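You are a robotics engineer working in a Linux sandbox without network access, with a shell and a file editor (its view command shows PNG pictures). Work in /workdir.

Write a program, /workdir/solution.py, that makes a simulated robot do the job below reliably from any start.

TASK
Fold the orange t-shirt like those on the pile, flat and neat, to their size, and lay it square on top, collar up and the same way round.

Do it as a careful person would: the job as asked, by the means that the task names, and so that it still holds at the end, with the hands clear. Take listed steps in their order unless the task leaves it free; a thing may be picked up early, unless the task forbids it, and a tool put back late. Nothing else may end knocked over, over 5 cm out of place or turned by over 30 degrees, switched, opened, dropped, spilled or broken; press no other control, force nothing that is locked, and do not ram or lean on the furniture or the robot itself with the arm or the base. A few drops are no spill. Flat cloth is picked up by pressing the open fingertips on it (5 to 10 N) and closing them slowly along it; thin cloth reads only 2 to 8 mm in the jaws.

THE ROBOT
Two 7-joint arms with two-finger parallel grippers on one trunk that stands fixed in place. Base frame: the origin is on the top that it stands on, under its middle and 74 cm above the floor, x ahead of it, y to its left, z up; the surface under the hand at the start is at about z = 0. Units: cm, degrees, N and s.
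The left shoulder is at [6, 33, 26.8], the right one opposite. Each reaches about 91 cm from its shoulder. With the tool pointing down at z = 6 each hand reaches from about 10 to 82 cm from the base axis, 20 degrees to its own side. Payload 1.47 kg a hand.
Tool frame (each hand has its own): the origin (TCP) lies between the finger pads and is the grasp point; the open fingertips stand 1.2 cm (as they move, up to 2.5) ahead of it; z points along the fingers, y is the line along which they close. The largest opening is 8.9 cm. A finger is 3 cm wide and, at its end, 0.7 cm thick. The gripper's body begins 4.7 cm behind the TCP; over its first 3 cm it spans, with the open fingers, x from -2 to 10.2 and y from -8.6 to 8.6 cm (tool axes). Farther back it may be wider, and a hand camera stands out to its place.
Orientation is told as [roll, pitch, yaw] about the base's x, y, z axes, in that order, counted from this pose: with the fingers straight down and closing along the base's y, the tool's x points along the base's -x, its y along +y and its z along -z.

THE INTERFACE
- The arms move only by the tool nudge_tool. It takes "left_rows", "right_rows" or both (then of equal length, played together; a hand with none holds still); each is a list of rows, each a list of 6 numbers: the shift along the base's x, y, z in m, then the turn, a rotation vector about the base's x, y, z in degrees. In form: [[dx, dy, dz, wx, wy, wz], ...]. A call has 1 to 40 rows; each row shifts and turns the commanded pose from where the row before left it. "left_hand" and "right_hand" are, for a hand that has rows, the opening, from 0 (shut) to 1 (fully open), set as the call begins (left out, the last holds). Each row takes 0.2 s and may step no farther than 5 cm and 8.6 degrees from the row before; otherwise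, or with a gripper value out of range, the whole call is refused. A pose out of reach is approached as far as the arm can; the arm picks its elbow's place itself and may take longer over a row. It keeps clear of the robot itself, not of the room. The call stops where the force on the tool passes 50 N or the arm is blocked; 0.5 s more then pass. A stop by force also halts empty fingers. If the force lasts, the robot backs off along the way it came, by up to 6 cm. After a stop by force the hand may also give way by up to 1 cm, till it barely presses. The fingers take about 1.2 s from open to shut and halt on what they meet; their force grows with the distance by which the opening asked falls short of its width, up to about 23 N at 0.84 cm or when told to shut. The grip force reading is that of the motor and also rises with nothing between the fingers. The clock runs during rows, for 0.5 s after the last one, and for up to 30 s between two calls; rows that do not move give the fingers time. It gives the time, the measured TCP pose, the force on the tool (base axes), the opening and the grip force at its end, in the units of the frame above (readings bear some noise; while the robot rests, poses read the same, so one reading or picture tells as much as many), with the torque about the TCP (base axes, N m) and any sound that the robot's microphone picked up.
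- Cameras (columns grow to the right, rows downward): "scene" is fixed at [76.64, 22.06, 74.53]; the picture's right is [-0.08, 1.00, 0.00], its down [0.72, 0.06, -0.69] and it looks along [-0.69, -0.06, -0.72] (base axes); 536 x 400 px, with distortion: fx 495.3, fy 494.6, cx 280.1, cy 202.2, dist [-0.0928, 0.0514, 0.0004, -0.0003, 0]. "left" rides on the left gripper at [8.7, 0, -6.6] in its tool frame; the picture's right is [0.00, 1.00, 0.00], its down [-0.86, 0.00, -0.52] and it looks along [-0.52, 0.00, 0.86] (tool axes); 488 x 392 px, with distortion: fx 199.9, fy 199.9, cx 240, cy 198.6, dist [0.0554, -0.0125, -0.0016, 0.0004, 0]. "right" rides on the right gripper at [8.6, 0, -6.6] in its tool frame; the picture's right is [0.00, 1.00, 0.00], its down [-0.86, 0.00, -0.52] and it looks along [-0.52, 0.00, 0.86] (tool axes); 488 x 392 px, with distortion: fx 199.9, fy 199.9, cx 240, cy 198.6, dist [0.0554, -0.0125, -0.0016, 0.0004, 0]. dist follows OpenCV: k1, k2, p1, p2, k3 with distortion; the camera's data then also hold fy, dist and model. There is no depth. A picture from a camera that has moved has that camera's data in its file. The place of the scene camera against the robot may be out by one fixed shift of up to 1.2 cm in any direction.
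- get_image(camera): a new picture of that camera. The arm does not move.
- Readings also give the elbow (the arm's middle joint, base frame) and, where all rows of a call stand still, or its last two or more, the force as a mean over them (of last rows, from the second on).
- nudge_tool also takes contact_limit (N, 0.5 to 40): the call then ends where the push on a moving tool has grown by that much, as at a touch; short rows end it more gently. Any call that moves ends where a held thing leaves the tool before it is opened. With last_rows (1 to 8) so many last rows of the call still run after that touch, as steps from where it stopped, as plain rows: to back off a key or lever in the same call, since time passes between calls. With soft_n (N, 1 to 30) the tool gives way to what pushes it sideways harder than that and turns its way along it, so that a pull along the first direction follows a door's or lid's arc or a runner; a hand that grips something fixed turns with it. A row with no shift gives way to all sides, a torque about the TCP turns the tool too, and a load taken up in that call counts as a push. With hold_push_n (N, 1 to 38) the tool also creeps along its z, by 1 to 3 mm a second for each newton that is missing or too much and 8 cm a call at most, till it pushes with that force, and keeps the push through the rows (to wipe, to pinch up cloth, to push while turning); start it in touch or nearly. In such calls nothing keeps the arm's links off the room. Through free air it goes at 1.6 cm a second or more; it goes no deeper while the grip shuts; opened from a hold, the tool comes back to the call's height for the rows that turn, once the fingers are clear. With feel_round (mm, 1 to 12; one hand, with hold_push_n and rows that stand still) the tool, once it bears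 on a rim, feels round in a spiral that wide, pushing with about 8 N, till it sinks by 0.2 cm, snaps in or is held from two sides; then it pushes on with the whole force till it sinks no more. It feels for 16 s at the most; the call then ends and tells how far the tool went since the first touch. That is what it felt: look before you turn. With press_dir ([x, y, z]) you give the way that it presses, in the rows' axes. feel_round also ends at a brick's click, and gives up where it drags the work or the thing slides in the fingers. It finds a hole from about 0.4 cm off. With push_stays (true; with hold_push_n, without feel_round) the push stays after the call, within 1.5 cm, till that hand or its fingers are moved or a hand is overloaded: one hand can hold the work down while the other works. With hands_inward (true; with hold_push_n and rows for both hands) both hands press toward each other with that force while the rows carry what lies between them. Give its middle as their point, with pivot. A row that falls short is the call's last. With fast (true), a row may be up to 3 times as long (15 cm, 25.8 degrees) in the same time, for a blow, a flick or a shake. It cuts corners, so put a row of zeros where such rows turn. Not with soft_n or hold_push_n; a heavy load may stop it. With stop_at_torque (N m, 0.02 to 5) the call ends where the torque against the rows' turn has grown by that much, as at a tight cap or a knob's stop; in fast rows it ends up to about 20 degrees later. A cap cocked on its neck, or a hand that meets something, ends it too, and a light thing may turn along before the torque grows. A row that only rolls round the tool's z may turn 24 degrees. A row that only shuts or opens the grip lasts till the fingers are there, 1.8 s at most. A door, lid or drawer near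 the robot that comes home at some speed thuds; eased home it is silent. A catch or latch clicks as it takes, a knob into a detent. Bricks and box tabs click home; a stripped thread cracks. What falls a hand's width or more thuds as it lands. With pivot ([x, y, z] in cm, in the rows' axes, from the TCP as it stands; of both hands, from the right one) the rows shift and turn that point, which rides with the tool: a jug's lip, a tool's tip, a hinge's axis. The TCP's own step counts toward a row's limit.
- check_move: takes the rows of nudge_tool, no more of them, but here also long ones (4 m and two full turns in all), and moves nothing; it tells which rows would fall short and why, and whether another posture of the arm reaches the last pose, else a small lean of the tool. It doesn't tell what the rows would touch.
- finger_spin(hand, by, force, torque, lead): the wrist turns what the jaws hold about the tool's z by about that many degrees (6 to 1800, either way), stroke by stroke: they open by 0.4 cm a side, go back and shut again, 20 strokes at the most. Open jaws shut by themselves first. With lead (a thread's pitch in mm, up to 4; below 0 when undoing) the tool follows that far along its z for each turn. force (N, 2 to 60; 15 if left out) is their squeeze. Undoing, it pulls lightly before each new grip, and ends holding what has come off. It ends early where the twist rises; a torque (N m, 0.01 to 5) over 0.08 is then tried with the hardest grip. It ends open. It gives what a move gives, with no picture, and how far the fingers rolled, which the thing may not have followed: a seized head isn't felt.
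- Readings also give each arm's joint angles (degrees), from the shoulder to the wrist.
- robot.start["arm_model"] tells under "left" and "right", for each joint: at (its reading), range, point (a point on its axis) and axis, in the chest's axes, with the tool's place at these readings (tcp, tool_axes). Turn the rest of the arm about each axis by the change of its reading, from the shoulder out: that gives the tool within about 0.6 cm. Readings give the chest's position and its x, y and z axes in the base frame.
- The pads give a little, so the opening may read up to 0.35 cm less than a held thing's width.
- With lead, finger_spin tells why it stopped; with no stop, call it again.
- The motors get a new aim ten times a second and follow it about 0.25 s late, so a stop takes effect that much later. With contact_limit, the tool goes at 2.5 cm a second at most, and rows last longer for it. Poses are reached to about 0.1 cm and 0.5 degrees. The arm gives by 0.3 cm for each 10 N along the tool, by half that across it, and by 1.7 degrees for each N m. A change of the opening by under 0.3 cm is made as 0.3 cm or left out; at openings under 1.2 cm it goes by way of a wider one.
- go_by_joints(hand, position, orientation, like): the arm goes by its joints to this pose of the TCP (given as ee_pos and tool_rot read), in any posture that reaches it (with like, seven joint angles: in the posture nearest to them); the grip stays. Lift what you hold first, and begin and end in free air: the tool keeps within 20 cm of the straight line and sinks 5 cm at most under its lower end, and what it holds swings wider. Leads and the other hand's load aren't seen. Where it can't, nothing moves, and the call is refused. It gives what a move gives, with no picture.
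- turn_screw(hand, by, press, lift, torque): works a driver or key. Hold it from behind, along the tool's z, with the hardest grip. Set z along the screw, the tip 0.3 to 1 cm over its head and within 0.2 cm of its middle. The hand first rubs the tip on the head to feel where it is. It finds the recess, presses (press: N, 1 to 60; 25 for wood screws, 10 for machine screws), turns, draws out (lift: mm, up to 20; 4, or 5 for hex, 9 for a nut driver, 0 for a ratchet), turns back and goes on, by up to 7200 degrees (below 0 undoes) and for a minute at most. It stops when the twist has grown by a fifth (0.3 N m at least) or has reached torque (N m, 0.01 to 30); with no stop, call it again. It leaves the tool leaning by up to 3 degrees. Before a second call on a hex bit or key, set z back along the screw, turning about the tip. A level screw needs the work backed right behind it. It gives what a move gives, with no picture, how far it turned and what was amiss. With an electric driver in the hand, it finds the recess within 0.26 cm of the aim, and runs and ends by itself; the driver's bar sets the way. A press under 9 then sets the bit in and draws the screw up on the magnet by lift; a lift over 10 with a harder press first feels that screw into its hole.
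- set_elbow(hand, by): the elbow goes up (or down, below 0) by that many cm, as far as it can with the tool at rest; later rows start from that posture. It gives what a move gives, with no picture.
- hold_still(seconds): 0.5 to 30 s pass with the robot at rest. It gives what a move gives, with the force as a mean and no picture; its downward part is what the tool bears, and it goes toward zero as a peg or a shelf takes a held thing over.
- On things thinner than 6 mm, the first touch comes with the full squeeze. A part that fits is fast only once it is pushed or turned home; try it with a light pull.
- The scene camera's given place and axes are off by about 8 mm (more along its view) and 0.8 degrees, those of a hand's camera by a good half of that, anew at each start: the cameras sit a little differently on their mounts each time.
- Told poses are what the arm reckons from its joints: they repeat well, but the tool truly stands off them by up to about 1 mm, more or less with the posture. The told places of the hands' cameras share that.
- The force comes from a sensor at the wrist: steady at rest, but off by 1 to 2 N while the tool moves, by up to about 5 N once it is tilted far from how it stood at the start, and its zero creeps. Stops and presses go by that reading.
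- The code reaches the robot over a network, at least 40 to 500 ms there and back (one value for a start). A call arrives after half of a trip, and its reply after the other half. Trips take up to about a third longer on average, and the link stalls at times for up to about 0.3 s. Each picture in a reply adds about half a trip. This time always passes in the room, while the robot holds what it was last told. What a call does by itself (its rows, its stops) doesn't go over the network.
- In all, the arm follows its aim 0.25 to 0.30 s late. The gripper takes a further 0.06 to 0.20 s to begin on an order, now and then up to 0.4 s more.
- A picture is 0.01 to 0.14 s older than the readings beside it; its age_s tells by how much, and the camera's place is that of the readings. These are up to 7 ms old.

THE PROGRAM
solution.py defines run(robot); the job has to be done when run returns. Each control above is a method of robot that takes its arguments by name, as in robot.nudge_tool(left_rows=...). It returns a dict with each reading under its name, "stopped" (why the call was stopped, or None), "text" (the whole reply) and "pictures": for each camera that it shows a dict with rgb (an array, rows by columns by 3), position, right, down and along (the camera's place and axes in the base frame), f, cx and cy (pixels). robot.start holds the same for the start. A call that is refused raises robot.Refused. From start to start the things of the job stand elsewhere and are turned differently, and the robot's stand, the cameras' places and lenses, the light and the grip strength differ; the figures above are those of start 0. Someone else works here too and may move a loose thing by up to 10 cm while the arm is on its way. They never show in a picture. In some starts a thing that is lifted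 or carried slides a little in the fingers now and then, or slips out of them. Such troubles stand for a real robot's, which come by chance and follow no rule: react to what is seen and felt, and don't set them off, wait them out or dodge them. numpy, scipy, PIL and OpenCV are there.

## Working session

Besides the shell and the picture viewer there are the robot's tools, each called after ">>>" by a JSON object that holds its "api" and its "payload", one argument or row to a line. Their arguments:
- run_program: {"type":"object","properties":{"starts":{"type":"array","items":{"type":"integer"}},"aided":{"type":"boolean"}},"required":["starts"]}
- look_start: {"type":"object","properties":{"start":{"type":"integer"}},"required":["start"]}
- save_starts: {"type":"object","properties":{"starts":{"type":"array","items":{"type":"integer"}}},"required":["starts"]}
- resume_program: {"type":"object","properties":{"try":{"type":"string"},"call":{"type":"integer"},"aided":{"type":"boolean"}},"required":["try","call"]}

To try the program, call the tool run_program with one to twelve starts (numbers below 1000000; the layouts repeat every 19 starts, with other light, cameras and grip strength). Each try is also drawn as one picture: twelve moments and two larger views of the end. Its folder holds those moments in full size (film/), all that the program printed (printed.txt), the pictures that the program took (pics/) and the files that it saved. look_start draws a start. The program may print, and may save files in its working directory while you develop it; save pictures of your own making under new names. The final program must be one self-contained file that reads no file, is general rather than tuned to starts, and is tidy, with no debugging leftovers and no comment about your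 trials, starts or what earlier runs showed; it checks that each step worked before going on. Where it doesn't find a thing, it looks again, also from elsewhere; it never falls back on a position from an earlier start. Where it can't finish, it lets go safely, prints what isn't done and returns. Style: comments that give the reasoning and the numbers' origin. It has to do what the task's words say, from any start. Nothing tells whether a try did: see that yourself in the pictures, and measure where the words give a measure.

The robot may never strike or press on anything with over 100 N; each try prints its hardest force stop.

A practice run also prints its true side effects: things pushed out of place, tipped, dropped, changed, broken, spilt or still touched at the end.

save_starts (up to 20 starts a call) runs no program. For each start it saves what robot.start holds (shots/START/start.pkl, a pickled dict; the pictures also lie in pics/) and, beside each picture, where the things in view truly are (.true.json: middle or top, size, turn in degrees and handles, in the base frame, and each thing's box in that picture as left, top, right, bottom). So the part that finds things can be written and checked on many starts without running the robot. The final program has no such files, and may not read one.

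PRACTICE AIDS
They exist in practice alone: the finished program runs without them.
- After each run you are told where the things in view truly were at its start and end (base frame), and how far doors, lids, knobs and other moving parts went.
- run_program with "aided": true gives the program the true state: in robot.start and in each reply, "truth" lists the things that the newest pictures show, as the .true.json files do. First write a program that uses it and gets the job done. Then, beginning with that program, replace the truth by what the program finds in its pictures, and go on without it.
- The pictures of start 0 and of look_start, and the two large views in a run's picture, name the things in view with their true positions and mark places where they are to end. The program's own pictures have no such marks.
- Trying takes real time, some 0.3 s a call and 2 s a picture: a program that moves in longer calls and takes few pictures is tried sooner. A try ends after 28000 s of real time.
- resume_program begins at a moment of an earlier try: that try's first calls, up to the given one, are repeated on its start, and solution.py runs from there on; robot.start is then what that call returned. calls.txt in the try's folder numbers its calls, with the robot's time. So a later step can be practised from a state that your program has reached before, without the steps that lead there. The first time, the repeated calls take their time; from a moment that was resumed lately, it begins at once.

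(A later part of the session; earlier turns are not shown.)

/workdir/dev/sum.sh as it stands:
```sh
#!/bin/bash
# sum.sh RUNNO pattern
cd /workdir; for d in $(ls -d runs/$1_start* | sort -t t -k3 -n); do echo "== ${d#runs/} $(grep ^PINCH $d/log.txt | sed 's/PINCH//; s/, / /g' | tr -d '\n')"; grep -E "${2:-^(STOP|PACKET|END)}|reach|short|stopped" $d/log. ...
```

```bash
cd /workdir; cat src/d_job.py; cat tmp/r.py
```

```text
# ---------------------------------------------------------------- ways for the cloth

def arc(start, end, height, lean=(0.0, 0.0), count=14):
    """Poses on half an ellipse from start to end, leaning by `lean` more at its top."""
    way = []
    for t in np.linspace(0, 1, count + 1)[1:]:
        p = start + (end - start) * t
        p[:2] = start[:2] + (end[:2] - start[:2]) * (1 - np.cos(np.pi * t)) / 2
        p[2] += height * np.sin(np.pi * t)
        p[4:] += np.asarray(lean) * np.sin(np.pi * t)
        way.append(p)
    return way


def corner_pose(frame, uv, z, lean=0.0, apart=9.0):
    """One of two hands on an edge that lies across frame.u; the jaws close along u.

    The right hand's camera then stands out toward the left hand. Upright, they would touch with
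    the fingertips 15.7 cm apart; each degree that they lean apart gains 0.165 cm.
    """
    return pose(frame.at(*uv), z, frame.angle - 270,
                lean * frame.u - np.sign(uv[1]) * apart * frame.v)


def towing_pose(axle, course, z, twist=0.0):
    """The left hand as it draws a packet by its fold, in the direction `course`.

    A drawn packet follows like a cart whose axle is the middle of the part that lies on the
    table. While that point goes straight ahead or stands, nothing is scrubbed sideways.
    """
    return pose(axle + V.get('d', AXLE) * unit(course), z, course - 270 + twist)


def way_round(pile, grip):
    """Places of the axle and courses, on a spiral from the grip to the pile's collar side."""
    course = grip[3] + 270
    axle = grip[:2] - V.get('d', AXLE) * unit(course)
    R = V.get('R', 0); ua = np.sqrt((ROUND - R) ** 2 - R ** 2)  # DEV
    # Measured from the side that faces the robot, since the table ends behind the pile.
    first, last = (nearest_turn(a, 180) for a in (heading(axle - pile.origin), pile.angle))
    last += np.degrees(np.arctan2(R, ua))  # DEV
    spare = np.linalg.norm(axle - pile.origin) - ROUND
    way = []
    for t in np.linspace(0, 1, 11)[1:]:
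        ahead = pile.origin + (ROUND + spare * (1 - t) ** 2) * unit(first + (last - first) * t)
        # Over a short way the packet slides rather than turns: 5 degrees a cm at the most.
        limit = 5 * np.linalg.norm(ahead - axle)
        course += np.clip(nearest_turn(heading(ahead - axle), course) - course, -limit, limit)
        axle = ahead
        way.append((axle, course))
    return way


# ---------------------------------------------------------------- the job

class Job:
    def __init__(self, robot):
        self.robot, self.arms = robot, Arms(robot)
        self.mounts = {hand: np.zeros(6) for hand in HANDS}
        self.shirt = None       # as last seen at its full length
        self.packet = None      # as last seen folded in half
        self.expected = None    # the packet's frame by the hands' last work on it
        self.pile = None        # as last seen without the shirt
        self.stack = None       # the pile with the shirt on it

    def steps(self):
        """Each as (what it is for, the check that it is done, the work that does it)."""
        return [
            ("found", lambda: self.shirt is not None, self.survey),
            ("compared with the pile", lambda: self.pile is not None, self.measure_pile),
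            ("folded on one side", partial(self.is_side_in, 1), partial(self.fold_side, 1)),
            ("folded on the other", partial(self.is_side_in, -1), partial(self.fold_side, -1)),
            ("folded in half", self.is_halved, self.fold_in_half),
            ("turned collar up", self.is_face_up, self.turn_over),
            ("laid on the pile", self.is_on_pile, self.lay_on_pile),
        ]

    def bring_about(self, done, work):
        """Checks, works and checks again, a few times over. Tells whether it is done."""
        for tries_left in range(TRIES, -1, -1):
            try:
                if done():
                    return True
                if tries_left:
                    work()
            # An outline that is too odd to be measured raises ValueError.
            except (Trouble, ValueError, self.robot.Refused) as trouble:
                print(f"Trouble: {trouble}.")
                note('TROUBLE', trouble)  # DEV
                self.let_go()
        return False

    # ------------------------------------------------------------ looking

    def shoot(self, hand):
        reply = self.robot.get_image(camera=hand)
        self.arms.n += 1; tag = getattr(self, 'tag', hand)  # DEV
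        pickle.dump(dict(reply["pictures"][hand], hand=hand, mount=self.mounts.get(hand, np.zeros(6)), truth=reply.get('truth'), o=getattr(self, 'F0', Frame((45, 2), 135)).origin, u=getattr(self, 'F0', Frame((45, 2), 135)).u), open(f'p{self.arms.n:03d}_{tag}.pkl', 'wb'))  # DEV
        note(f'[{self.arms.n}] pic {hand} {tag}')  # DEV
        return Shot(hand, reply["pictures"][hand], self.mounts)

    def left_aside(self):
        """Takes the left hand up and out of the right camera's view."""
        arms = self.arms
        way = [arms.raised("left", 10), pose((52, 44), 20, np.clip(arms.at["left"][3], -225, -90))]
        if np.linalg.norm(arms.at["left"][:3] - way[-1][:3]) > 1:
            # Round the front of the left arm's foot, which its hand cannot pass closely.
            if arms.at["left"][0] < 25:
                way.insert(1, pose((34, 14), 12, way[-1][3]))
            arms.move({"left": way, "right": [arms.raised("right", 14)]}, FULL_OPEN)

    def right_aside(self):
        """Takes the right hand out of the left one's way, to where its camera sees the pile."""
        aside = pose((58, 4), 30, -110, 60 * unit(70))
        self.arms.move({"right": [self.arms.raised("right", 20), aside]}, FULL_OPEN)

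    def look(self, hand, xy, z, height, yaw):
        """The whole outline of the cloth around xy, from above; if need be from several sides."""
        for turn in (yaw, yaw, -135, -60 if yaw < -135 else -210):
            # The picture reaches farther on the fingers' side, so the camera stands a little back.
            view = view_pose(xy - 0.11 * height * unit(turn), height, turn)
            self.arms.move({hand: [view]}, FULL_OPEN)
            outline = self.shoot(hand).outline_near(xy, z)
            if outline is not None and outline.whole:
                return outline
            if outline is not None:
                xy = outline.centre
        raise Trouble("the shirt is not to be seen as a whole")

    def look_at_shirt(self):
        """From 44 cm up the picture takes in the open shirt, which lies about 0.3 cm thick."""
        frame = self.shirt.frame
        self.left_aside()
        return self.look("right", frame.at(self.shirt.length / 2, 0), 0.3, 44, frame.angle - 360)

    def look_at_packet(self, hand):
        """Finds the folded shirt on the table; its edges are widest about 0.8 cm above it."""
        outline = self.look(hand, self.expected.origin, 0.8, 32, -135)
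        packet = Packet(outline, self.expected.angle)
        note('PACKET', self.tag, packet.frame.origin, packet.frame.angle, 'size', packet.width, packet.length, 'fill', outline.area / packet.width / packet.length, 'print', packet.frame.local(outline.white_print()[0]), outline.white_print()[1])  # DEV
        if np.linalg.norm(packet.frame.origin - self.pile.frame.origin) < self.pile.width:
            raise Trouble("the shirt is not to be told from the pile")
        if max(abs(packet.width - self.pile.width), abs(packet.length - self.pile.length)) > 6:
            raise Trouble("the shirt does not lie as a packet")
        self.packet = packet

    def survey(self):
        """Finds the shirt, and calibrates both cameras on its outline from several sides."""
        self.tag = 'first'  # DEV
        self.left_aside()
        outlines = [self.look("right", np.array([31.0, 15.0]), 0.3, 44, -215)]
        middle = outlines[0].centre
        # Views that differ in height and in place show a mount's turn, those that differ in
        # yaw show its shift. The left hand keeps in front of its foot, for its elbow's sake.
        views = [("right", (8, 8), 30, -135), ("right", (-2, -10), 34, -135),
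                 ("right", (2, -6), 30, -45), ("left", (22, 20), 32, -90),
                 ("left", (12, 0), 32, -90), ("left", (12, 6), 34, -150)]
        self.tag = 'cal'  # DEV
        for hand, offset, height, yaw in views:
            ways = {hand: [view_pose(middle + offset, height, yaw)]}
            if hand == "left":
                ways["right"] = [pose((40, -24), 24, -135)]
            self.arms.move(ways, FULL_OPEN)
            outlines.append(self.shoot(hand).outline_near(middle, 0.3))
        outlines = [o for o in outlines if o is not None]
        mounts, agreement = fit_mounts(outlines)
        if agreement < 0.6 or len(outlines) < 6:
            raise Trouble("the views of the shirt do not agree")
        self.mounts.update(mounts)
        self.shirt = Shirt(outlines[0].on_level(0.3))
        self.F0 = self.shirt.frame  # DEV

    def find_pile(self):
        """The pile as it stands now: its place, the way its collars point, its size and height."""
        # The search begins beside the shirt, on the left arm's side of the table.
        guess = self.shirt.frame.at(16, 42) if self.pile is None else self.pile.frame.origin

        def view(xy, height):
            way = [self.arms.raised("left", 16), view_pose(xy, height, -90)]
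            self.arms.move({"left": way}, FULL_OPEN)
            # The level is a first guess, good enough to tell a printed packet from other things.
            found = [o for o in self.shoot("left").outlines(6.0)
                     if 200 < o.area < 800 and o.white_print()[1] > PRINT]
            return min(found, key=lambda o: np.linalg.norm(o.centre - guess), default=None)

        for offset in ((0, 0), (-6, 16), (-6, -16)):
            found = view(guess + offset, 38)
            if found is not None:
                break
        else:
            raise Trouble("the pile is not to be seen")
        views = [view(found.centre + offset, 34) for offset in ((-14, 1), (0, 1))]
        if any(o is None or not o.whole for o in views):
            raise Trouble("the pile is not to be seen as a whole")
        pile = Pile(views)
        note('PILE', pile.frame.origin, pile.frame.angle - 90, 'size', pile.width, pile.length, 'top', pile.top, 'print', pile.frame.local(pile.print_at))  # DEV
        return pile

    def measure_pile(self):
        self.tag = 'pile'  # DEV
        self.pile = self.find_pile()
        picked(self)  # DEV

    # ------------------------------------------------------------ holding cloth

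    def pinch(self, grips, outline, opening, force, clear):
        """Pinches the cloth at the given poses; `clear` is a height just over the cloth."""
        arms, hands = self.arms, list(grips)
        arms.move({hand: [at_height(p, clear + 2)] for hand, p in grips.items()}, opening)
        self.tag = 'hover'  # DEV
        for hand, p in grips.items():
            there = self.shoot(hand).outline_near(p[:2], outline.z, 30)
            note('share', hand, there and there.share_on(outline, p[:2]))  # DEV
            # From so close a thick edge is seen aslant, and only two thirds of it may match.
            if there is None or there.share_on(outline, p[:2]) < 0.4:
                raise Trouble("the shirt no longer lies where it was seen")
        arms.move({hand: [at_height(p, clear)] for hand, p in grips.items()})
        # The press closes in at 1.6 cm a second or more, and a row takes 0.2 s.
        arms.stay(hands, 3 + int(np.ceil(2.4 * clear)), hold_push_n=force)
        arms.stay(hands, 2, 0.0, hold_push_n=force)
        arms.stay(hands, 1)
        note('PINCH', [arms.reply[h + '_width'] for h in hands])  # DEV
        if not all(arms.holds(hand) for hand in hands):
            raise Trouble("a pinch caught no cloth")

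    def carry(self, ways, no_return, step=4.2):
        """Carries the cloth along the ways. If a hand loses it, the other still sets it down.

        It goes back if that happens before the share `no_return` of the way, else it goes on.
        """
        ways = {hand: [self.arms.at[hand]] + way for hand, way in ways.items()}
        try:
            if self.slip(ways, step): raise Trouble('slip')  # DEV
            self.arms.move({hand: way[1:] for hand, way in ways.items()}, step=step)
        except Trouble:
            if all(self.arms.holds(hand) for hand in ways):
                raise
            done, count = self.arms.progress(ways), len(next(iter(ways.values())))
            rest = slice(done, None, 1 if done >= no_return * count else -1)
            self.arms.move({hand: way[rest] for hand, way in ways.items()}, step=step)

    def release(self, hands, onward):
        """Opens wide, so that the pinched ridge springs flat, and leaves along `onward`."""
        self.arms.stay(hands, 1, 5.0)
        self.arms.move({hand: [self.arms.at[hand] + np.r_[out * onward, up, 0, 0, 0]
                               for out, up in ((2, 0), (3, 2))] for hand in hands}, step=1.4)

    def part_hands(self):
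        """Takes two hands that have worked side by side up, apart and back from the left foot."""
        frame, ways = self.shirt.frame, {}
        for hand, side in zip(HANDS, (1, -1)):
            p = self.arms.raised(hand, 9)
            ways[hand] = [p, pose(p[:2] - 8 * frame.u + 6 * side * frame.v, 13, p[3])]
        self.arms.move(ways)

    def let_go(self):
        """Sets down whatever the hands hold, opens them and lifts them clear."""
        arms = self.arms
        with contextlib.suppress(Trouble, self.robot.Refused):
            ways = {}
            for hand in filter(arms.holds, HANDS):
                p = arms.at[hand]
                # 15 cm is half the pile's diagonal and the width of a finger.
                over_pile = np.linalg.norm(p[:2] - self.pile.frame.origin) < 15
                ways[hand] = [at_height(p, min(p[2], 3.5 + over_pile * self.pile.top))]
            if ways:
                arms.move(ways, step=2.0)
        with contextlib.suppress(Trouble, self.robot.Refused):
            arms.stay(HANDS, 1, 5.0)
        with contextlib.suppress(Trouble, self.robot.Refused):
            if self.shirt and np.linalg.norm(arms.at["left"][:2] - arms.at["right"][:2]) < 20:
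                self.part_hands()
            arms.move({hand: [arms.raised(hand, 13)] for hand in HANDS})

    # ------------------------------------------------------------ the sides

    def crease(self):
        """How far from the middle line the sides are folded. The pile's rim is rounded, so its
        outline reads a little under its width."""
        return (self.pile.width + 0.3) / 2

    def hands_for(self, side):
        """The hands that have work on this side: the left one its sleeve, the right one its hem."""
        shirt = self.shirt
        out = {"left": shirt.reach(side, 0.6 * shirt.length, shirt.length),
               "right": shirt.hem_corner(side)[1] * side}
        return [hand for hand in HANDS if out[hand] > self.crease() + TOLERANCE]

    def is_side_in(self, side):
        self.tag = 'top%d' % (side < 0)  # DEV
        s = self.shirt = Shirt(self.look_at_shirt(), self.shirt.frame.angle)
        note('SHIRT', self.tag, s.frame.origin, s.frame.angle, 'len', s.length, 'edges-', np.array([s.edge(-1, a, a + 3) for a in (1.5, 10, 18, 26, 32)]), 'edges+', np.array([s.edge(1, a, a + 3) for a in (1.5, 10, 18, 26, 32)]))  # DEV
        return not self.hands_for(side)

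    def fold_side(self, side):
        """Lays one side (+1 or -1), with its sleeve, over the back."""
        shirt, opening, hands = self.shirt, 2.8, self.hands_for(side)
        frame, yaw = shirt.frame, shirt.frame.angle - 360
        tip, lower = shirt.cuff(side)
        along = unit(heading(lower - tip))
        outward = side * np.array([along[1], -along[0]])
        toe = np.clip(np.degrees(np.arctan2(outward[0], side * outward[1])), -25, 25) * side
        # The jaws straddle the edge 2 cm from the corner, the outer one 0.4 cm off the cloth.
        inset = opening / 2 - 0.4
        spots = {"left": (tip + 2 * along - inset * outward, toe),
                 "right": (shirt.hem_corner(side) + [2, -side * inset], 0.0)}
        grips = {hand: pose(frame.at(*spots[hand][0]), 0, yaw + spots[hand][1]) for hand in HANDS}
        note('SIDE', side, hands, 'tip', tip, 'lower', lower, 'toe', toe, 'hem', shirt.hem_corner(side))  # DEV
        self.arms.move({"right": [at_height(grips["right"], 12)]}, opening)
        if "left" in hands:
            # To the far sleeve it goes by the middle of the shirt, round its own arm's foot.
            via = [pose(frame.at(16, 0), 12, yaw)] if side < 0 else []
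            self.arms.move({"left": via + [at_height(grips["left"], 9)]}, opening)
        self.pinch({hand: grips[hand] for hand in hands}, shirt.outline, opening, 6, 0.8)
        ways = {}
        for hand in hands:
            (u, v), turn = spots[hand]
            # The inner fingers draw the whole shirt outward as they shut, by most of their travel.
            # The hem gets less than that, so that it ends narrower and hides under the shoulders.
            line = side * (self.crease() + V.get('drag' + hand[0], {"left": 2.15, "right": 0.9}[hand]))
            end = pose(frame.at(u, 2 * line - v), 2.4, yaw - turn)
            # A flat arc leaves slack, so the flap never pulls at the shirt. The left hand leans
            # at its top, else its elbow backs toward the wall.
            height, lean = (0.62, 22 * frame.u) if hand == "left" else (0.75, (0, 0))
            ways[hand] = arc(self.arms.at[hand], end, height * abs(v - line), lean)
        self.carry(ways, 0.5)
        self.release(hands, -side * frame.v)

    # ------------------------------------------------------------ the half fold

    def take_corners(self, frame, spots, outline, opening, force, clear):
        """Pinches an edge that lies across frame.u near its two ends."""
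        grips = {hand: corner_pose(frame, spots[hand], 0, apart=6) for hand in HANDS}
        self.arms.move({"right": [at_height(grips["right"], 14)]}, opening)
        beside = pose(frame.at(*spots["left"] + [0, 8]), 11, grips["left"][3])
        self.arms.move({"left": [beside]}, opening)
        self.pinch(grips, outline, opening, force, clear)

    def is_halved(self):
        self.tag = 'top2'  # DEV
        outline, frame = self.look_at_shirt(), self.shirt.frame
        if np.ptp(frame.local(outline.points)[:, 0]) < 1.5 * self.pile.length:
            self.expected = Frame(outline.centre, frame.angle)
            return True
        self.shirt = Shirt(outline, frame.angle)
        return False

    def fold_in_half(self):
        """Lays the hem on the shoulders, so that the pile's length is left above the fold."""
        shirt, frame, opening = self.shirt, self.shirt.frame, 2.8
        spots = {}
        for hand, side in zip(HANDS, (1, -1)):
            # The 3 cm wide fingers take all the layers of a corner, just inside its side edge.
            u, v = shirt.hem_corner(side)
            spots[hand] = np.array([u + opening / 2 - 0.4, side * max(side * v - 1.8, HALF_SPAN)])
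        note('HALF', spots['left'], spots['right'])  # DEV
        self.take_corners(frame, spots, shirt.outline, opening, 6, 1.2)
        # The fingers draw the shirt 1.9 cm toward them as they shut; the fold's round takes 1.4.
        line = shirt.length - self.pile.length - 1.9 - V.get('round', 1.3)
        ways = {}
        for hand, (u, v) in spots.items():
            # The hem is kept taut, and the fingers end pointing along it, so that it lands flat.
            v += np.sign(v) * 0.4
            start = corner_pose(frame, (u, v), 1.5)
            end = corner_pose(frame, (2 * line - u, v), 3.3, lean=40)
            ways[hand] = [start] + arc(start, end, 0.75 * (line - u), count=20)
        self.carry(ways, 0.5)
        self.release(HANDS, 0.5 * frame.u)
        self.part_hands()

    # ------------------------------------------------------------ turning it over

    def is_face_up(self):
        self.tag = 'top4' if self.packet else 'top3'  # DEV
        self.left_aside()
        self.look_at_packet("right")
        face_up = self.packet.outline.white_print()[1] > PRINT
        # Turning it over reverses the way that its collar points.
        collar = nearest_turn(self.packet.frame.angle, self.shirt.frame.angle + 180 * face_up, 90)
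        self.expected = Frame(self.packet.frame.origin, collar)
        self.packet = Packet(self.packet.outline, collar)
        return face_up

    def turn_over(self):
        """Takes the packet by the corners of its fold and turns it over like a page."""
        packet, frame, opening = self.packet, self.packet.frame, 3.6
        spots = {}
        for hand, side in zip(HANDS, (1, -1)):
            edge = packet.edge(side, 2 - packet.length / 2, 6 - packet.length / 2)
            v = side * max(edge - 2.3, HALF_SPAN)
            spots[hand] = np.array([packet.fold_at(v) + opening / 2 - 0.5, v])
        self.take_corners(frame, spots, packet.outline, opening, 8, 2.6)
        middle = (spots["left"] + spots["right"]) / 2
        held = frame.moved(*middle)
        # It is to lie where the shirt lay, moved toward the pile but 30 cm from its middle.
        room = self.shirt.frame.local(self.pile.frame.origin)[1]
        goal = Frame(self.shirt.frame.at(23, min(room - 30, 14)), frame.angle)
        # It is first drawn back, then taken over its own far end. That end never leaves the table:
        # hanging free, the side flaps would swing open at the hem.
        top = packet.length - V.get('apex', 8)
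        stations = [(held, 0, 3.5), (held, -6, 7), (goal, -33, top - 2), (goal, -29, top - 1),
                    (goal, -22, top), (goal, -15, top), (goal, -9, top), (goal, -3, 6),
                    (goal, 0, 2.8)]
        self.expected = goal.moved(-packet.length / 2, 0)
        self.carry({hand: [corner_pose(f.moved(u, 0), spots[hand] - middle, z)
                           for f, u, z in stations] for hand in HANDS}, 0.0, step=V.get('fstep', 2.0))
        self.release(HANDS, 0.3 * goal.u)
        self.part_hands()

    # ------------------------------------------------------------ onto the pile

    def is_on_pile(self):
        """Measures the pile anew: the shirt would have made it at least 2 cm higher."""
        self.tag = 'pile2'  # DEV
        self.right_aside()
        self.arms.move({"left": [self.arms.raised("left", 16)]})
        self.arms.centre_left_elbow()
        pile = self.find_pile()
        if pile.top < self.pile.top + 1.2:
            self.pile = pile
        else:
            self.stack = pile
        return self.stack is not None

    def tow(self, way, step):
        """Draws the packet along, and keeps track of where it would lie if it were let go."""
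        try:
            self.arms.move({"left": way}, step=step)
        finally:
            p = self.arms.at["left"]
            self.expected = Frame(p[:2], p[3] + 90).moved(self.packet.length / 2, 0)
        if not self.arms.holds("left"):
            raise Trouble("the packet slipped out of the fingers")

    def packet_twist(self):
        """The turn of the left hand that would put the drawn packet in line behind it."""
        p = self.arms.at["left"]
        behind = Frame(p[:2], p[3] + 90)
        outline = self.shoot("left").outline_near(behind.at(AXLE, 0), 1.0, 60)
        if outline is None:
            raise Trouble("the packet does not follow the hand")
        u, v = behind.local(outline.points[outline.seen]).T
        shoulders = v[u > u.max() - 5]
        note('TWIST', self.tag, u.max(), shoulders.min(), shoulders.max(), (shoulders.min() + shoulders.max()) / 2)  # DEV
        # Laid flat, the shoulders are about 4 cm less than the packet's length from the fingers.
        offset = (shoulders.min() + shoulders.max()) / 2 + V.get('bias', 0.0)
        return np.clip(np.degrees(offset / (self.packet.length - 4)), -12, 12)

    def lay_on_pile(self):
        """Draws the packet by its fold round the pile, and up over the collars onto the top."""
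        arms, pile, opening = self.arms, self.pile, 3.6
        self.tag = 'ref'  # DEV
        # The right hand stays where it is, so its camera will show any shift of the pile.
        mark = pile.outline.white_print(self.shoot("right"), pile.top)[0]
        self.tag = 'top5'  # DEV
        self.look_at_packet("left")
        packet = self.packet
        course = nearest_turn(packet.frame.angle - 180, 80)
        grip = pose(packet.frame.at(packet.fold_at(0) + opening / 2 - 0.5, 0), 0, course - 270)
        arms.move({"left": [at_height(grip, 8)]}, opening)
        self.pinch({"left": grip}, packet.outline, opening, 8, 2.6)

        # The hand keeps low, so that the packet stays flat.
        way, low = way_round(pile.frame, grip), V.get('zt', 5)
        self.tow([at_height(grip, 2.5)] + [towing_pose(*w, low) for w in way], 2.5)
        self.tag = 'wayL'  # DEV
        twist = self.packet_twist()

        # It swings round to face the pile.
        axle, course = way[-1]
        last = nearest_turn(pile.frame.angle - 180, 0)
        R = V.get('R', 0); centre = axle + R * unit(course - 90)  # DEV
        swing = [towing_pose(centre + R * unit(course + (last - course) * t + 90), course + (last - course) * t,
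                             np.interp(t, [0.4, 0.8], [low, V.get('zp', low)]), twist * t)
                 for t in np.linspace(0, 1, 7)]
        self.tow(swing[1:], 2.0)
        self.tag = 'edge'  # DEV
        shift = pile.outline.white_print(self.shoot("right"), pile.top)[0] - mark
        note('STILL', shift)  # DEV
        self.tag = 'edgeL'; self.packet_twist()  # DEV
        if np.linalg.norm(shift) > 1.2:
            self.tow(swing[-2::-1], 2.0)
            raise Trouble("the pile no longer stands where it was seen")

        # Held high, the packet hardly rubs on the top shirt, which would slide along. The fingers
        # end as far inside the pile's edge as they hold the packet inside its fold.
        end = V.get('end', 1.3) - pile.length / 2
        zc = V.get('zc', 7.5)  # DEV
        if not R: self.tow([pose(pile.frame.at(pile.length / 2 + 2.5, 0), pile.top + 2.5, last - 270 + twist)], 1.6); self.tag = 'riseL'; self.packet_twist()  # DEV
        self.tow([pose(pile.frame.at(u, 0), pile.top + z, last - 270 + twist) for u, z in [(pile.length / 2 - 3, V.get('zb', 5.5)), (1, zc)]], 1.6)  # DEV
        self.tag = 'mid'; self.shoot('right'); self.tag = 'midL'; self.shoot('left')  # DEV
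        stations = [(end + 3.4, 4.5), (end, V.get('ze', 2.2))]
        self.tow([pose(pile.frame.at(u, 0), pile.top + z, last - 270 + twist)
                  for u, z in stations], 1.6)
        self.F0 = pile.frame; self.tag = 'laidL'; self.shoot('left')  # DEV
        self.release(["left"], -V.get('out', 0.3) * pile.frame.u)

    def flaws(self):
        """What is amiss with the shirt as it lies on the pile, by the task's measures."""
        pile = self.pile
        overhang = np.abs(pile.frame.local(self.stack.outline.points)).max(0)
        overhang -= np.array([pile.length, pile.width]) / 2
        shift = pile.frame.local(self.stack.print_at) - pile.frame.local(pile.print_at)
        note('END overhang', overhang, 'shift', shift, 'height', self.stack.top - pile.top)  # DEV
        flaws = []
        if overhang.max() > TOLERANCE:
            flaws.append(f"it stands {overhang.max():.1f} cm out over the pile")
        if abs(shift[1]) > TOLERANCE:
            flaws.append(f"its middle line is {abs(shift[1]):.1f} cm off the pile's")
        return flaws


def run(robot):
    job = Job(robot)
    setup(job)  # DEV
    steps = job.steps()
    for index, (_, done, work) in enumerate(steps):
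        if not job.bring_about(done, work):
            job.let_go()
            print("Not done: the shirt is not " + ", ".join(step[0] for step in steps[index:]) + ".")
            return
    flaws = job.flaws()
    finish(job)  # DEV
    print("Not done: the shirt is on the pile, but " + " and ".join(flaws) + "." if flaws
          else "The shirt lies folded on the pile.")
for k in (8,9,13): VARS[k]=dict(zt=5)
for k in (10,14,1): VARS[k]=dict(zt=3.5,d=9.5)
for k in (11,18,12): VARS[k]=dict(zt=6.5,d=10.5,ze=2.8)
for k in (2,16,5): VARS[k]=dict(zt=5,R=4,zp=8)
```

```bash
cd /workdir; dev/sum.sh 024 '^(VAR|TWIST|END|PACKET|TROUBLE)'; ls dev; ls runs | tail -20
```

```text
== 024_start134  [0.31 0.36] [0.24 0.29] [0.31 0.41] [0.6 0.67] [0.36]
VAR 1 {'zt': 3.5, 'd': 9.5}
PACKET top3 [24.16, 18.67] 142.07 size 18.51 19.62 fill 0.92 print [-0.23, 0.18] 0.0
PACKET top4 [42.34, 22.15] 137.14 size 19.04 20.88 fill 0.9 print [1.45, 0.73] 32.04999923706055
PACKET top5 [42.37, 22.02] 317.44 size 19.0 20.87 fill 0.89 print [-1.0, -0.52] 28.239999771118164
TWIST wayL 17.95 1.36 10.8 6.08
TWIST edgeL 17.54 -6.21 10.25 2.02
TWIST riseL 16.1 -9.41 10.34 0.47
END overhang [0.73, 0.99] shift [0.77, -0.95] height 3.11
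== 024_start135  [0.22 0.37] [0.22 0.22] [0.33 0.33] [0.63 0.63] [0.41]
VAR 2 {'zt': 5, 'R': 4, 'zp': 8}
PACKET top3 [24.18, 20.15] 140.43 size 18.76 19.39 fill 0.9 print [-0.65, 0.13] 0.0
PACKET top4 [43.13, 23.02] 140.65 size 19.24 20.62 fill 0.89 print [1.04, 0.44] 29.110000610351562
PACKET top5 [43.1, 23.0] 320.35 size 19.28 20.6 fill 0.89 print [-0.75, -0.28] 28.829999923706055
TWIST wayL 16.56 -8.01 11.63 1.81
TWIST edgeL 15.74 -8.32 10.65 1.16
END overhang [-0.11, -0.04] shift [0.45, -0.28] height 4.02
== 024_start138  [0.44 0.4] [0.28 0.24] [0.36 0.32] [0.6 0.6] [0.4]
VAR 5 {'zt': 5, 'R': 4, 'zp': 8}
PACKET top3 [26.79, 25.32] 135.58 size 18.71 19.58 fill 0.95 print [-0.24, 0.02] 0.0
PACKET top4 [41.56, 21.86] 140.23 size 19.49 21.04 fill 0.88 print [1.27, 0.9] 29.729999542236328
PACKET top5 [41.56, 21.78] 320.11 size 19.39 20.91 fill 0.89 print [-0.85, -0.67] 29.09000015258789
TWIST wayL 16.73 -9.01 11.85 1.42
TWIST edgeL 15.65 -8.94 10.7 0.88
END overhang [0.9, 0.43] shift [0.6, -0.58] height 3.47
== 024_start141  [0.44 0.4] [0.44 0.32] [0.36 0.36] [0.76 0.72] [0.36]
VAR 8 {'zt': 5}
PACKET top3 [28.51, 20.85] 133.37 size 18.57 19.83 fill 0.92 print [-0.37, 0.16] 0.0
PACKET top4 [47.6, 22.01] 133.93 size 19.13 20.7 fill 0.88 print [1.75, 0.94] 32.369998931884766
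PACKET top5 [47.57, 21.9] 313.85 size 19.15 20.55 fill 0.87 print [-1.02, -0.84] 27.06999969482422
TWIST wayL 18.19 -3.28 10.13 3.43
TWIST edgeL 16.62 -3.65 10.02 3.19
TWIST riseL 16.51 -7.28 8.72 0.72
END overhang [1.33, 1.55] shift [1.09, -1.79] height 3.85
== 024_start142  [0.44 0.37] [0.23 0.37] [0.39 0.39] [0.81 0.64] [0.55]
VAR 9 {'zt': 5}
PACKET top3 [27.05, 18.51] 139.5 size 18.29 19.21 fill 0.92 print [-0.19, 0.02] 0.0
PACKET top4 [45.44, 19.84] 147.06 size 19.83 22.72 fill 0.79 print [0.6, 1.26] 28.469999313354492
PACKET top5 [45.36, 19.65] 327.02 size 19.88 22.53 fill 0.79 print [-0.35, -1.1] 27.8799991607666
TWIST wayL 17.85 -4.75 8.55 1.9
TWIST edgeL 17.05 -5.9 7.12 0.61
TWIST riseL 16.26 -9.49 7.58 -0.96
END overhang [0.71, 0.95] shift [1.94, -1.51] height 3.06
== 024_start143  [0.32 0.4] [0.44 0.4] [0.36 0.44] [0.4 0.44] [0.52]
VAR 10 {'zt': 3.5, 'd': 9.5}
PACKET top3 [27.75, 20.58] 140.59 size 18.0 19.5 fill 0.94 print [-0.17, 0.01] 0.0
PACKET top4 [44.67, 18.6] 142.36 size 19.77 23.87 fill 0.82 print [-3.39, 1.1] 25.399999618530273
PACKET top5 [44.66, 18.49] 322.58 size 19.84 23.76 fill 0.83 print [3.3, -0.92] 29.56999969482422
TWIST wayL 20.26 -1.35 10.87 4.76
TWIST edgeL 18.82 4.09 5.96 5.03
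TWIST riseL 19.84 -10.74 7.83 -1.45
END overhang [1.0, 0.3] shift [5.74, -1.11] height 3.04
== 024_start144  [0.48 0.4] [0.4 0.29] [0.32 0.32] [0.72 0.64] [0.45]
VAR 11 {'zt': 6.5, 'd': 10.5, 'ze': 2.8}
PACKET top3 [24.59, 20.54] 139.29 size 18.37 19.34 fill 0.92 print [-0.44, 0.07] 0.0
PACKET top4 [41.72, 20.95] 140.43 size 18.64 20.95 fill 0.9 print [1.61, 0.54] 30.56999969482422
PACKET top5 [41.66, 20.84] 320.29 size 18.73 20.95 fill 0.89 print [-0.92, -0.45] 27.040000915527344
TWIST wayL 16.22 -8.3 10.82 1.26
TWIST edgeL 15.48 -4.78 11.55 3.39
TWIST riseL 15.36 -7.9 11.37 1.74
END overhang [0.87, 1.42] shift [0.68, 0.18] height 2.92
== 024_start145  [0.36 0.36] [0.51 0.36] [0.36 0.45] [0.27 0.57]
VAR 12 {'zt': 6.5, 'd': 10.5, 'ze': 2.8}
PACKET top3 [27.5, 18.44] 135.33 size 17.9 19.71 fill 0.94 print [-0.14, -0.04] 0.0
PACKET top4 [49.84, 19.59] 132.42 size 25.11 23.13 fill 0.8 print [0.78, -4.32] 28.940000534057617
TROUBLE the shirt does not lie as a packet
PACKET top4 [49.86, 19.59] 132.32 size 25.09 23.14 fill 0.8 print [0.8, -4.36] 29.079999923706055
TROUBLE the shirt does not lie as a packet
PACKET top4 [49.85, 19.59] 132.42 size 25.07 23.13 fill 0.8 print [0.81, -4.34] 29.059999465942383
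TROUBLE the shirt does not lie as a packet
== 024_start146  [0.25 0.39] [0.36 0.28] [0.28 0.31] [0.39 0.36] [0.48]
VAR 13 {'zt': 5}
PACKET top3 [22.3, 19.67] 135.3 size 17.84 19.86 fill 0.91 print [-0.47, 0.04] 0.0
PACKET top4 [37.26, 14.42] 132.38 size 20.56 23.11 fill 0.82 print [-4.78, 1.15] 29.079999923706055
PACKET top5 [37.32, 14.26] 311.98 size 20.51 23.11 fill 0.82 print [4.74, -1.06] 33.2599983215332
TWIST wayL 22.52 6.34 10.75 8.54
TWIST edgeL 19.99 2.14 6.35 4.24
TWIST riseL 22.34 -1.13 5.99 2.43
END overhang [3.69, 1.44] shift [7.58, -2.64] height 1.91
== 024_start147  [0.34 0.34] [0.3 0.23] [0.3 0.3] [0.72 0.65] [0.42]
VAR 14 {'zt': 3.5, 'd': 9.5}
PACKET top3 [24.25, 19.97] 136.57 size 18.08 20.27 fill 0.86 print [-1.0, 0.22] 0.0
PACKET top4 [43.36, 21.9] 136.96 size 18.28 19.62 fill 0.87 print [2.47, 0.72] 34.38999938964844
PACKET top5 [43.38, 21.79] 317.26 size 18.09 19.08 fill 0.89 print [-1.4, -0.72] 30.440000534057617
TWIST wayL 17.58 -7.25 12.12 2.44
TWIST edgeL 18.51 -5.31 9.15 1.92
TWIST riseL 14.2 -7.67 10.24 1.28
END overhang [0.36, -0.03] shift [-0.68, -0.44] height 2.44
== 024_start149  [0.39 0.23] [0.43 0.39] [0.35 0.35] [0.66 0.39]
VAR 16 {'zt': 5, 'R': 4, 'zp': 8}
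PACKET top3 [29.65, 21.24] 132.03 size 18.5 19.52 fill 0.9 print [-0.14, 0.3] 0.0
PACKET top4 [47.79, 17.54] 114.58 size 26.5 24.0 fill 0.79 print [0.59, 2.14] 30.579999923706055
TROUBLE the shirt does not lie as a packet
PACKET top4 [47.79, 17.51] 114.56 size 26.51 24.01 fill 0.79 print [0.58, 2.18] 30.239999771118164
TROUBLE the shirt does not lie as a packet
PACKET top4 [47.79, 17.51] 114.73 size 26.55 24.02 fill 0.79 print [0.57, 2.19] 30.18000030517578
TROUBLE the shirt does not lie as a packet
== 024_start151  [0.33 0.22] [0.22 0.3] [0.33 0.33] [0.59 0.55] [0.41]
VAR 18 {'zt': 6.5, 'd': 10.5, 'ze': 2.8}
PACKET top3 [25.18, 19.41] 139.53 size 18.64 19.78 fill 0.91 print [-0.37, -0.02] 0.0
PACKET top4 [43.67, 22.08] 136.08 size 19.38 21.87 fill 0.88 print [0.48, -0.19] 29.040000915527344
PACKET top5 [43.69, 21.97] 315.87 size 19.41 21.67 fill 0.88 print [-0.31, 0.34] 28.809999465942383
TWIST wayL 17.41 -8.76 10.33 0.79
TWIST edgeL 16.68 -4.09 13.26 4.59
TWIST riseL 16.63 -7.8 10.49 1.34
END overhang [0.4, -0.13] shift [1.43, -0.57] height 3.69
crop.py
dur.py
e1.py
e2.py
e3.py
e4.py
e5.py
e6.py
e7.py
e8.py
e9.py
elb.py
g.py
h.py
kin.py
lay.py
lg.sh
lib0.py
lib1.py
mk.sh
mont.py
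pk.py
resume.py
s1.py
s2.py
s3.py
s4.py
s5.py
steps1.py
sum.sh
t1.py
t2.py
t3.py
t4.py
tops.py
tp.py
tr.py
vis.py
023_start122
023_start123
023_start124
023_start125
023_start127
023_start128
023_start131
023_start132
024_start134
024_start135
024_start138
024_start141
024_start142
024_start143
024_start144
024_start145
024_start146
024_start147
024_start149
024_start151
```

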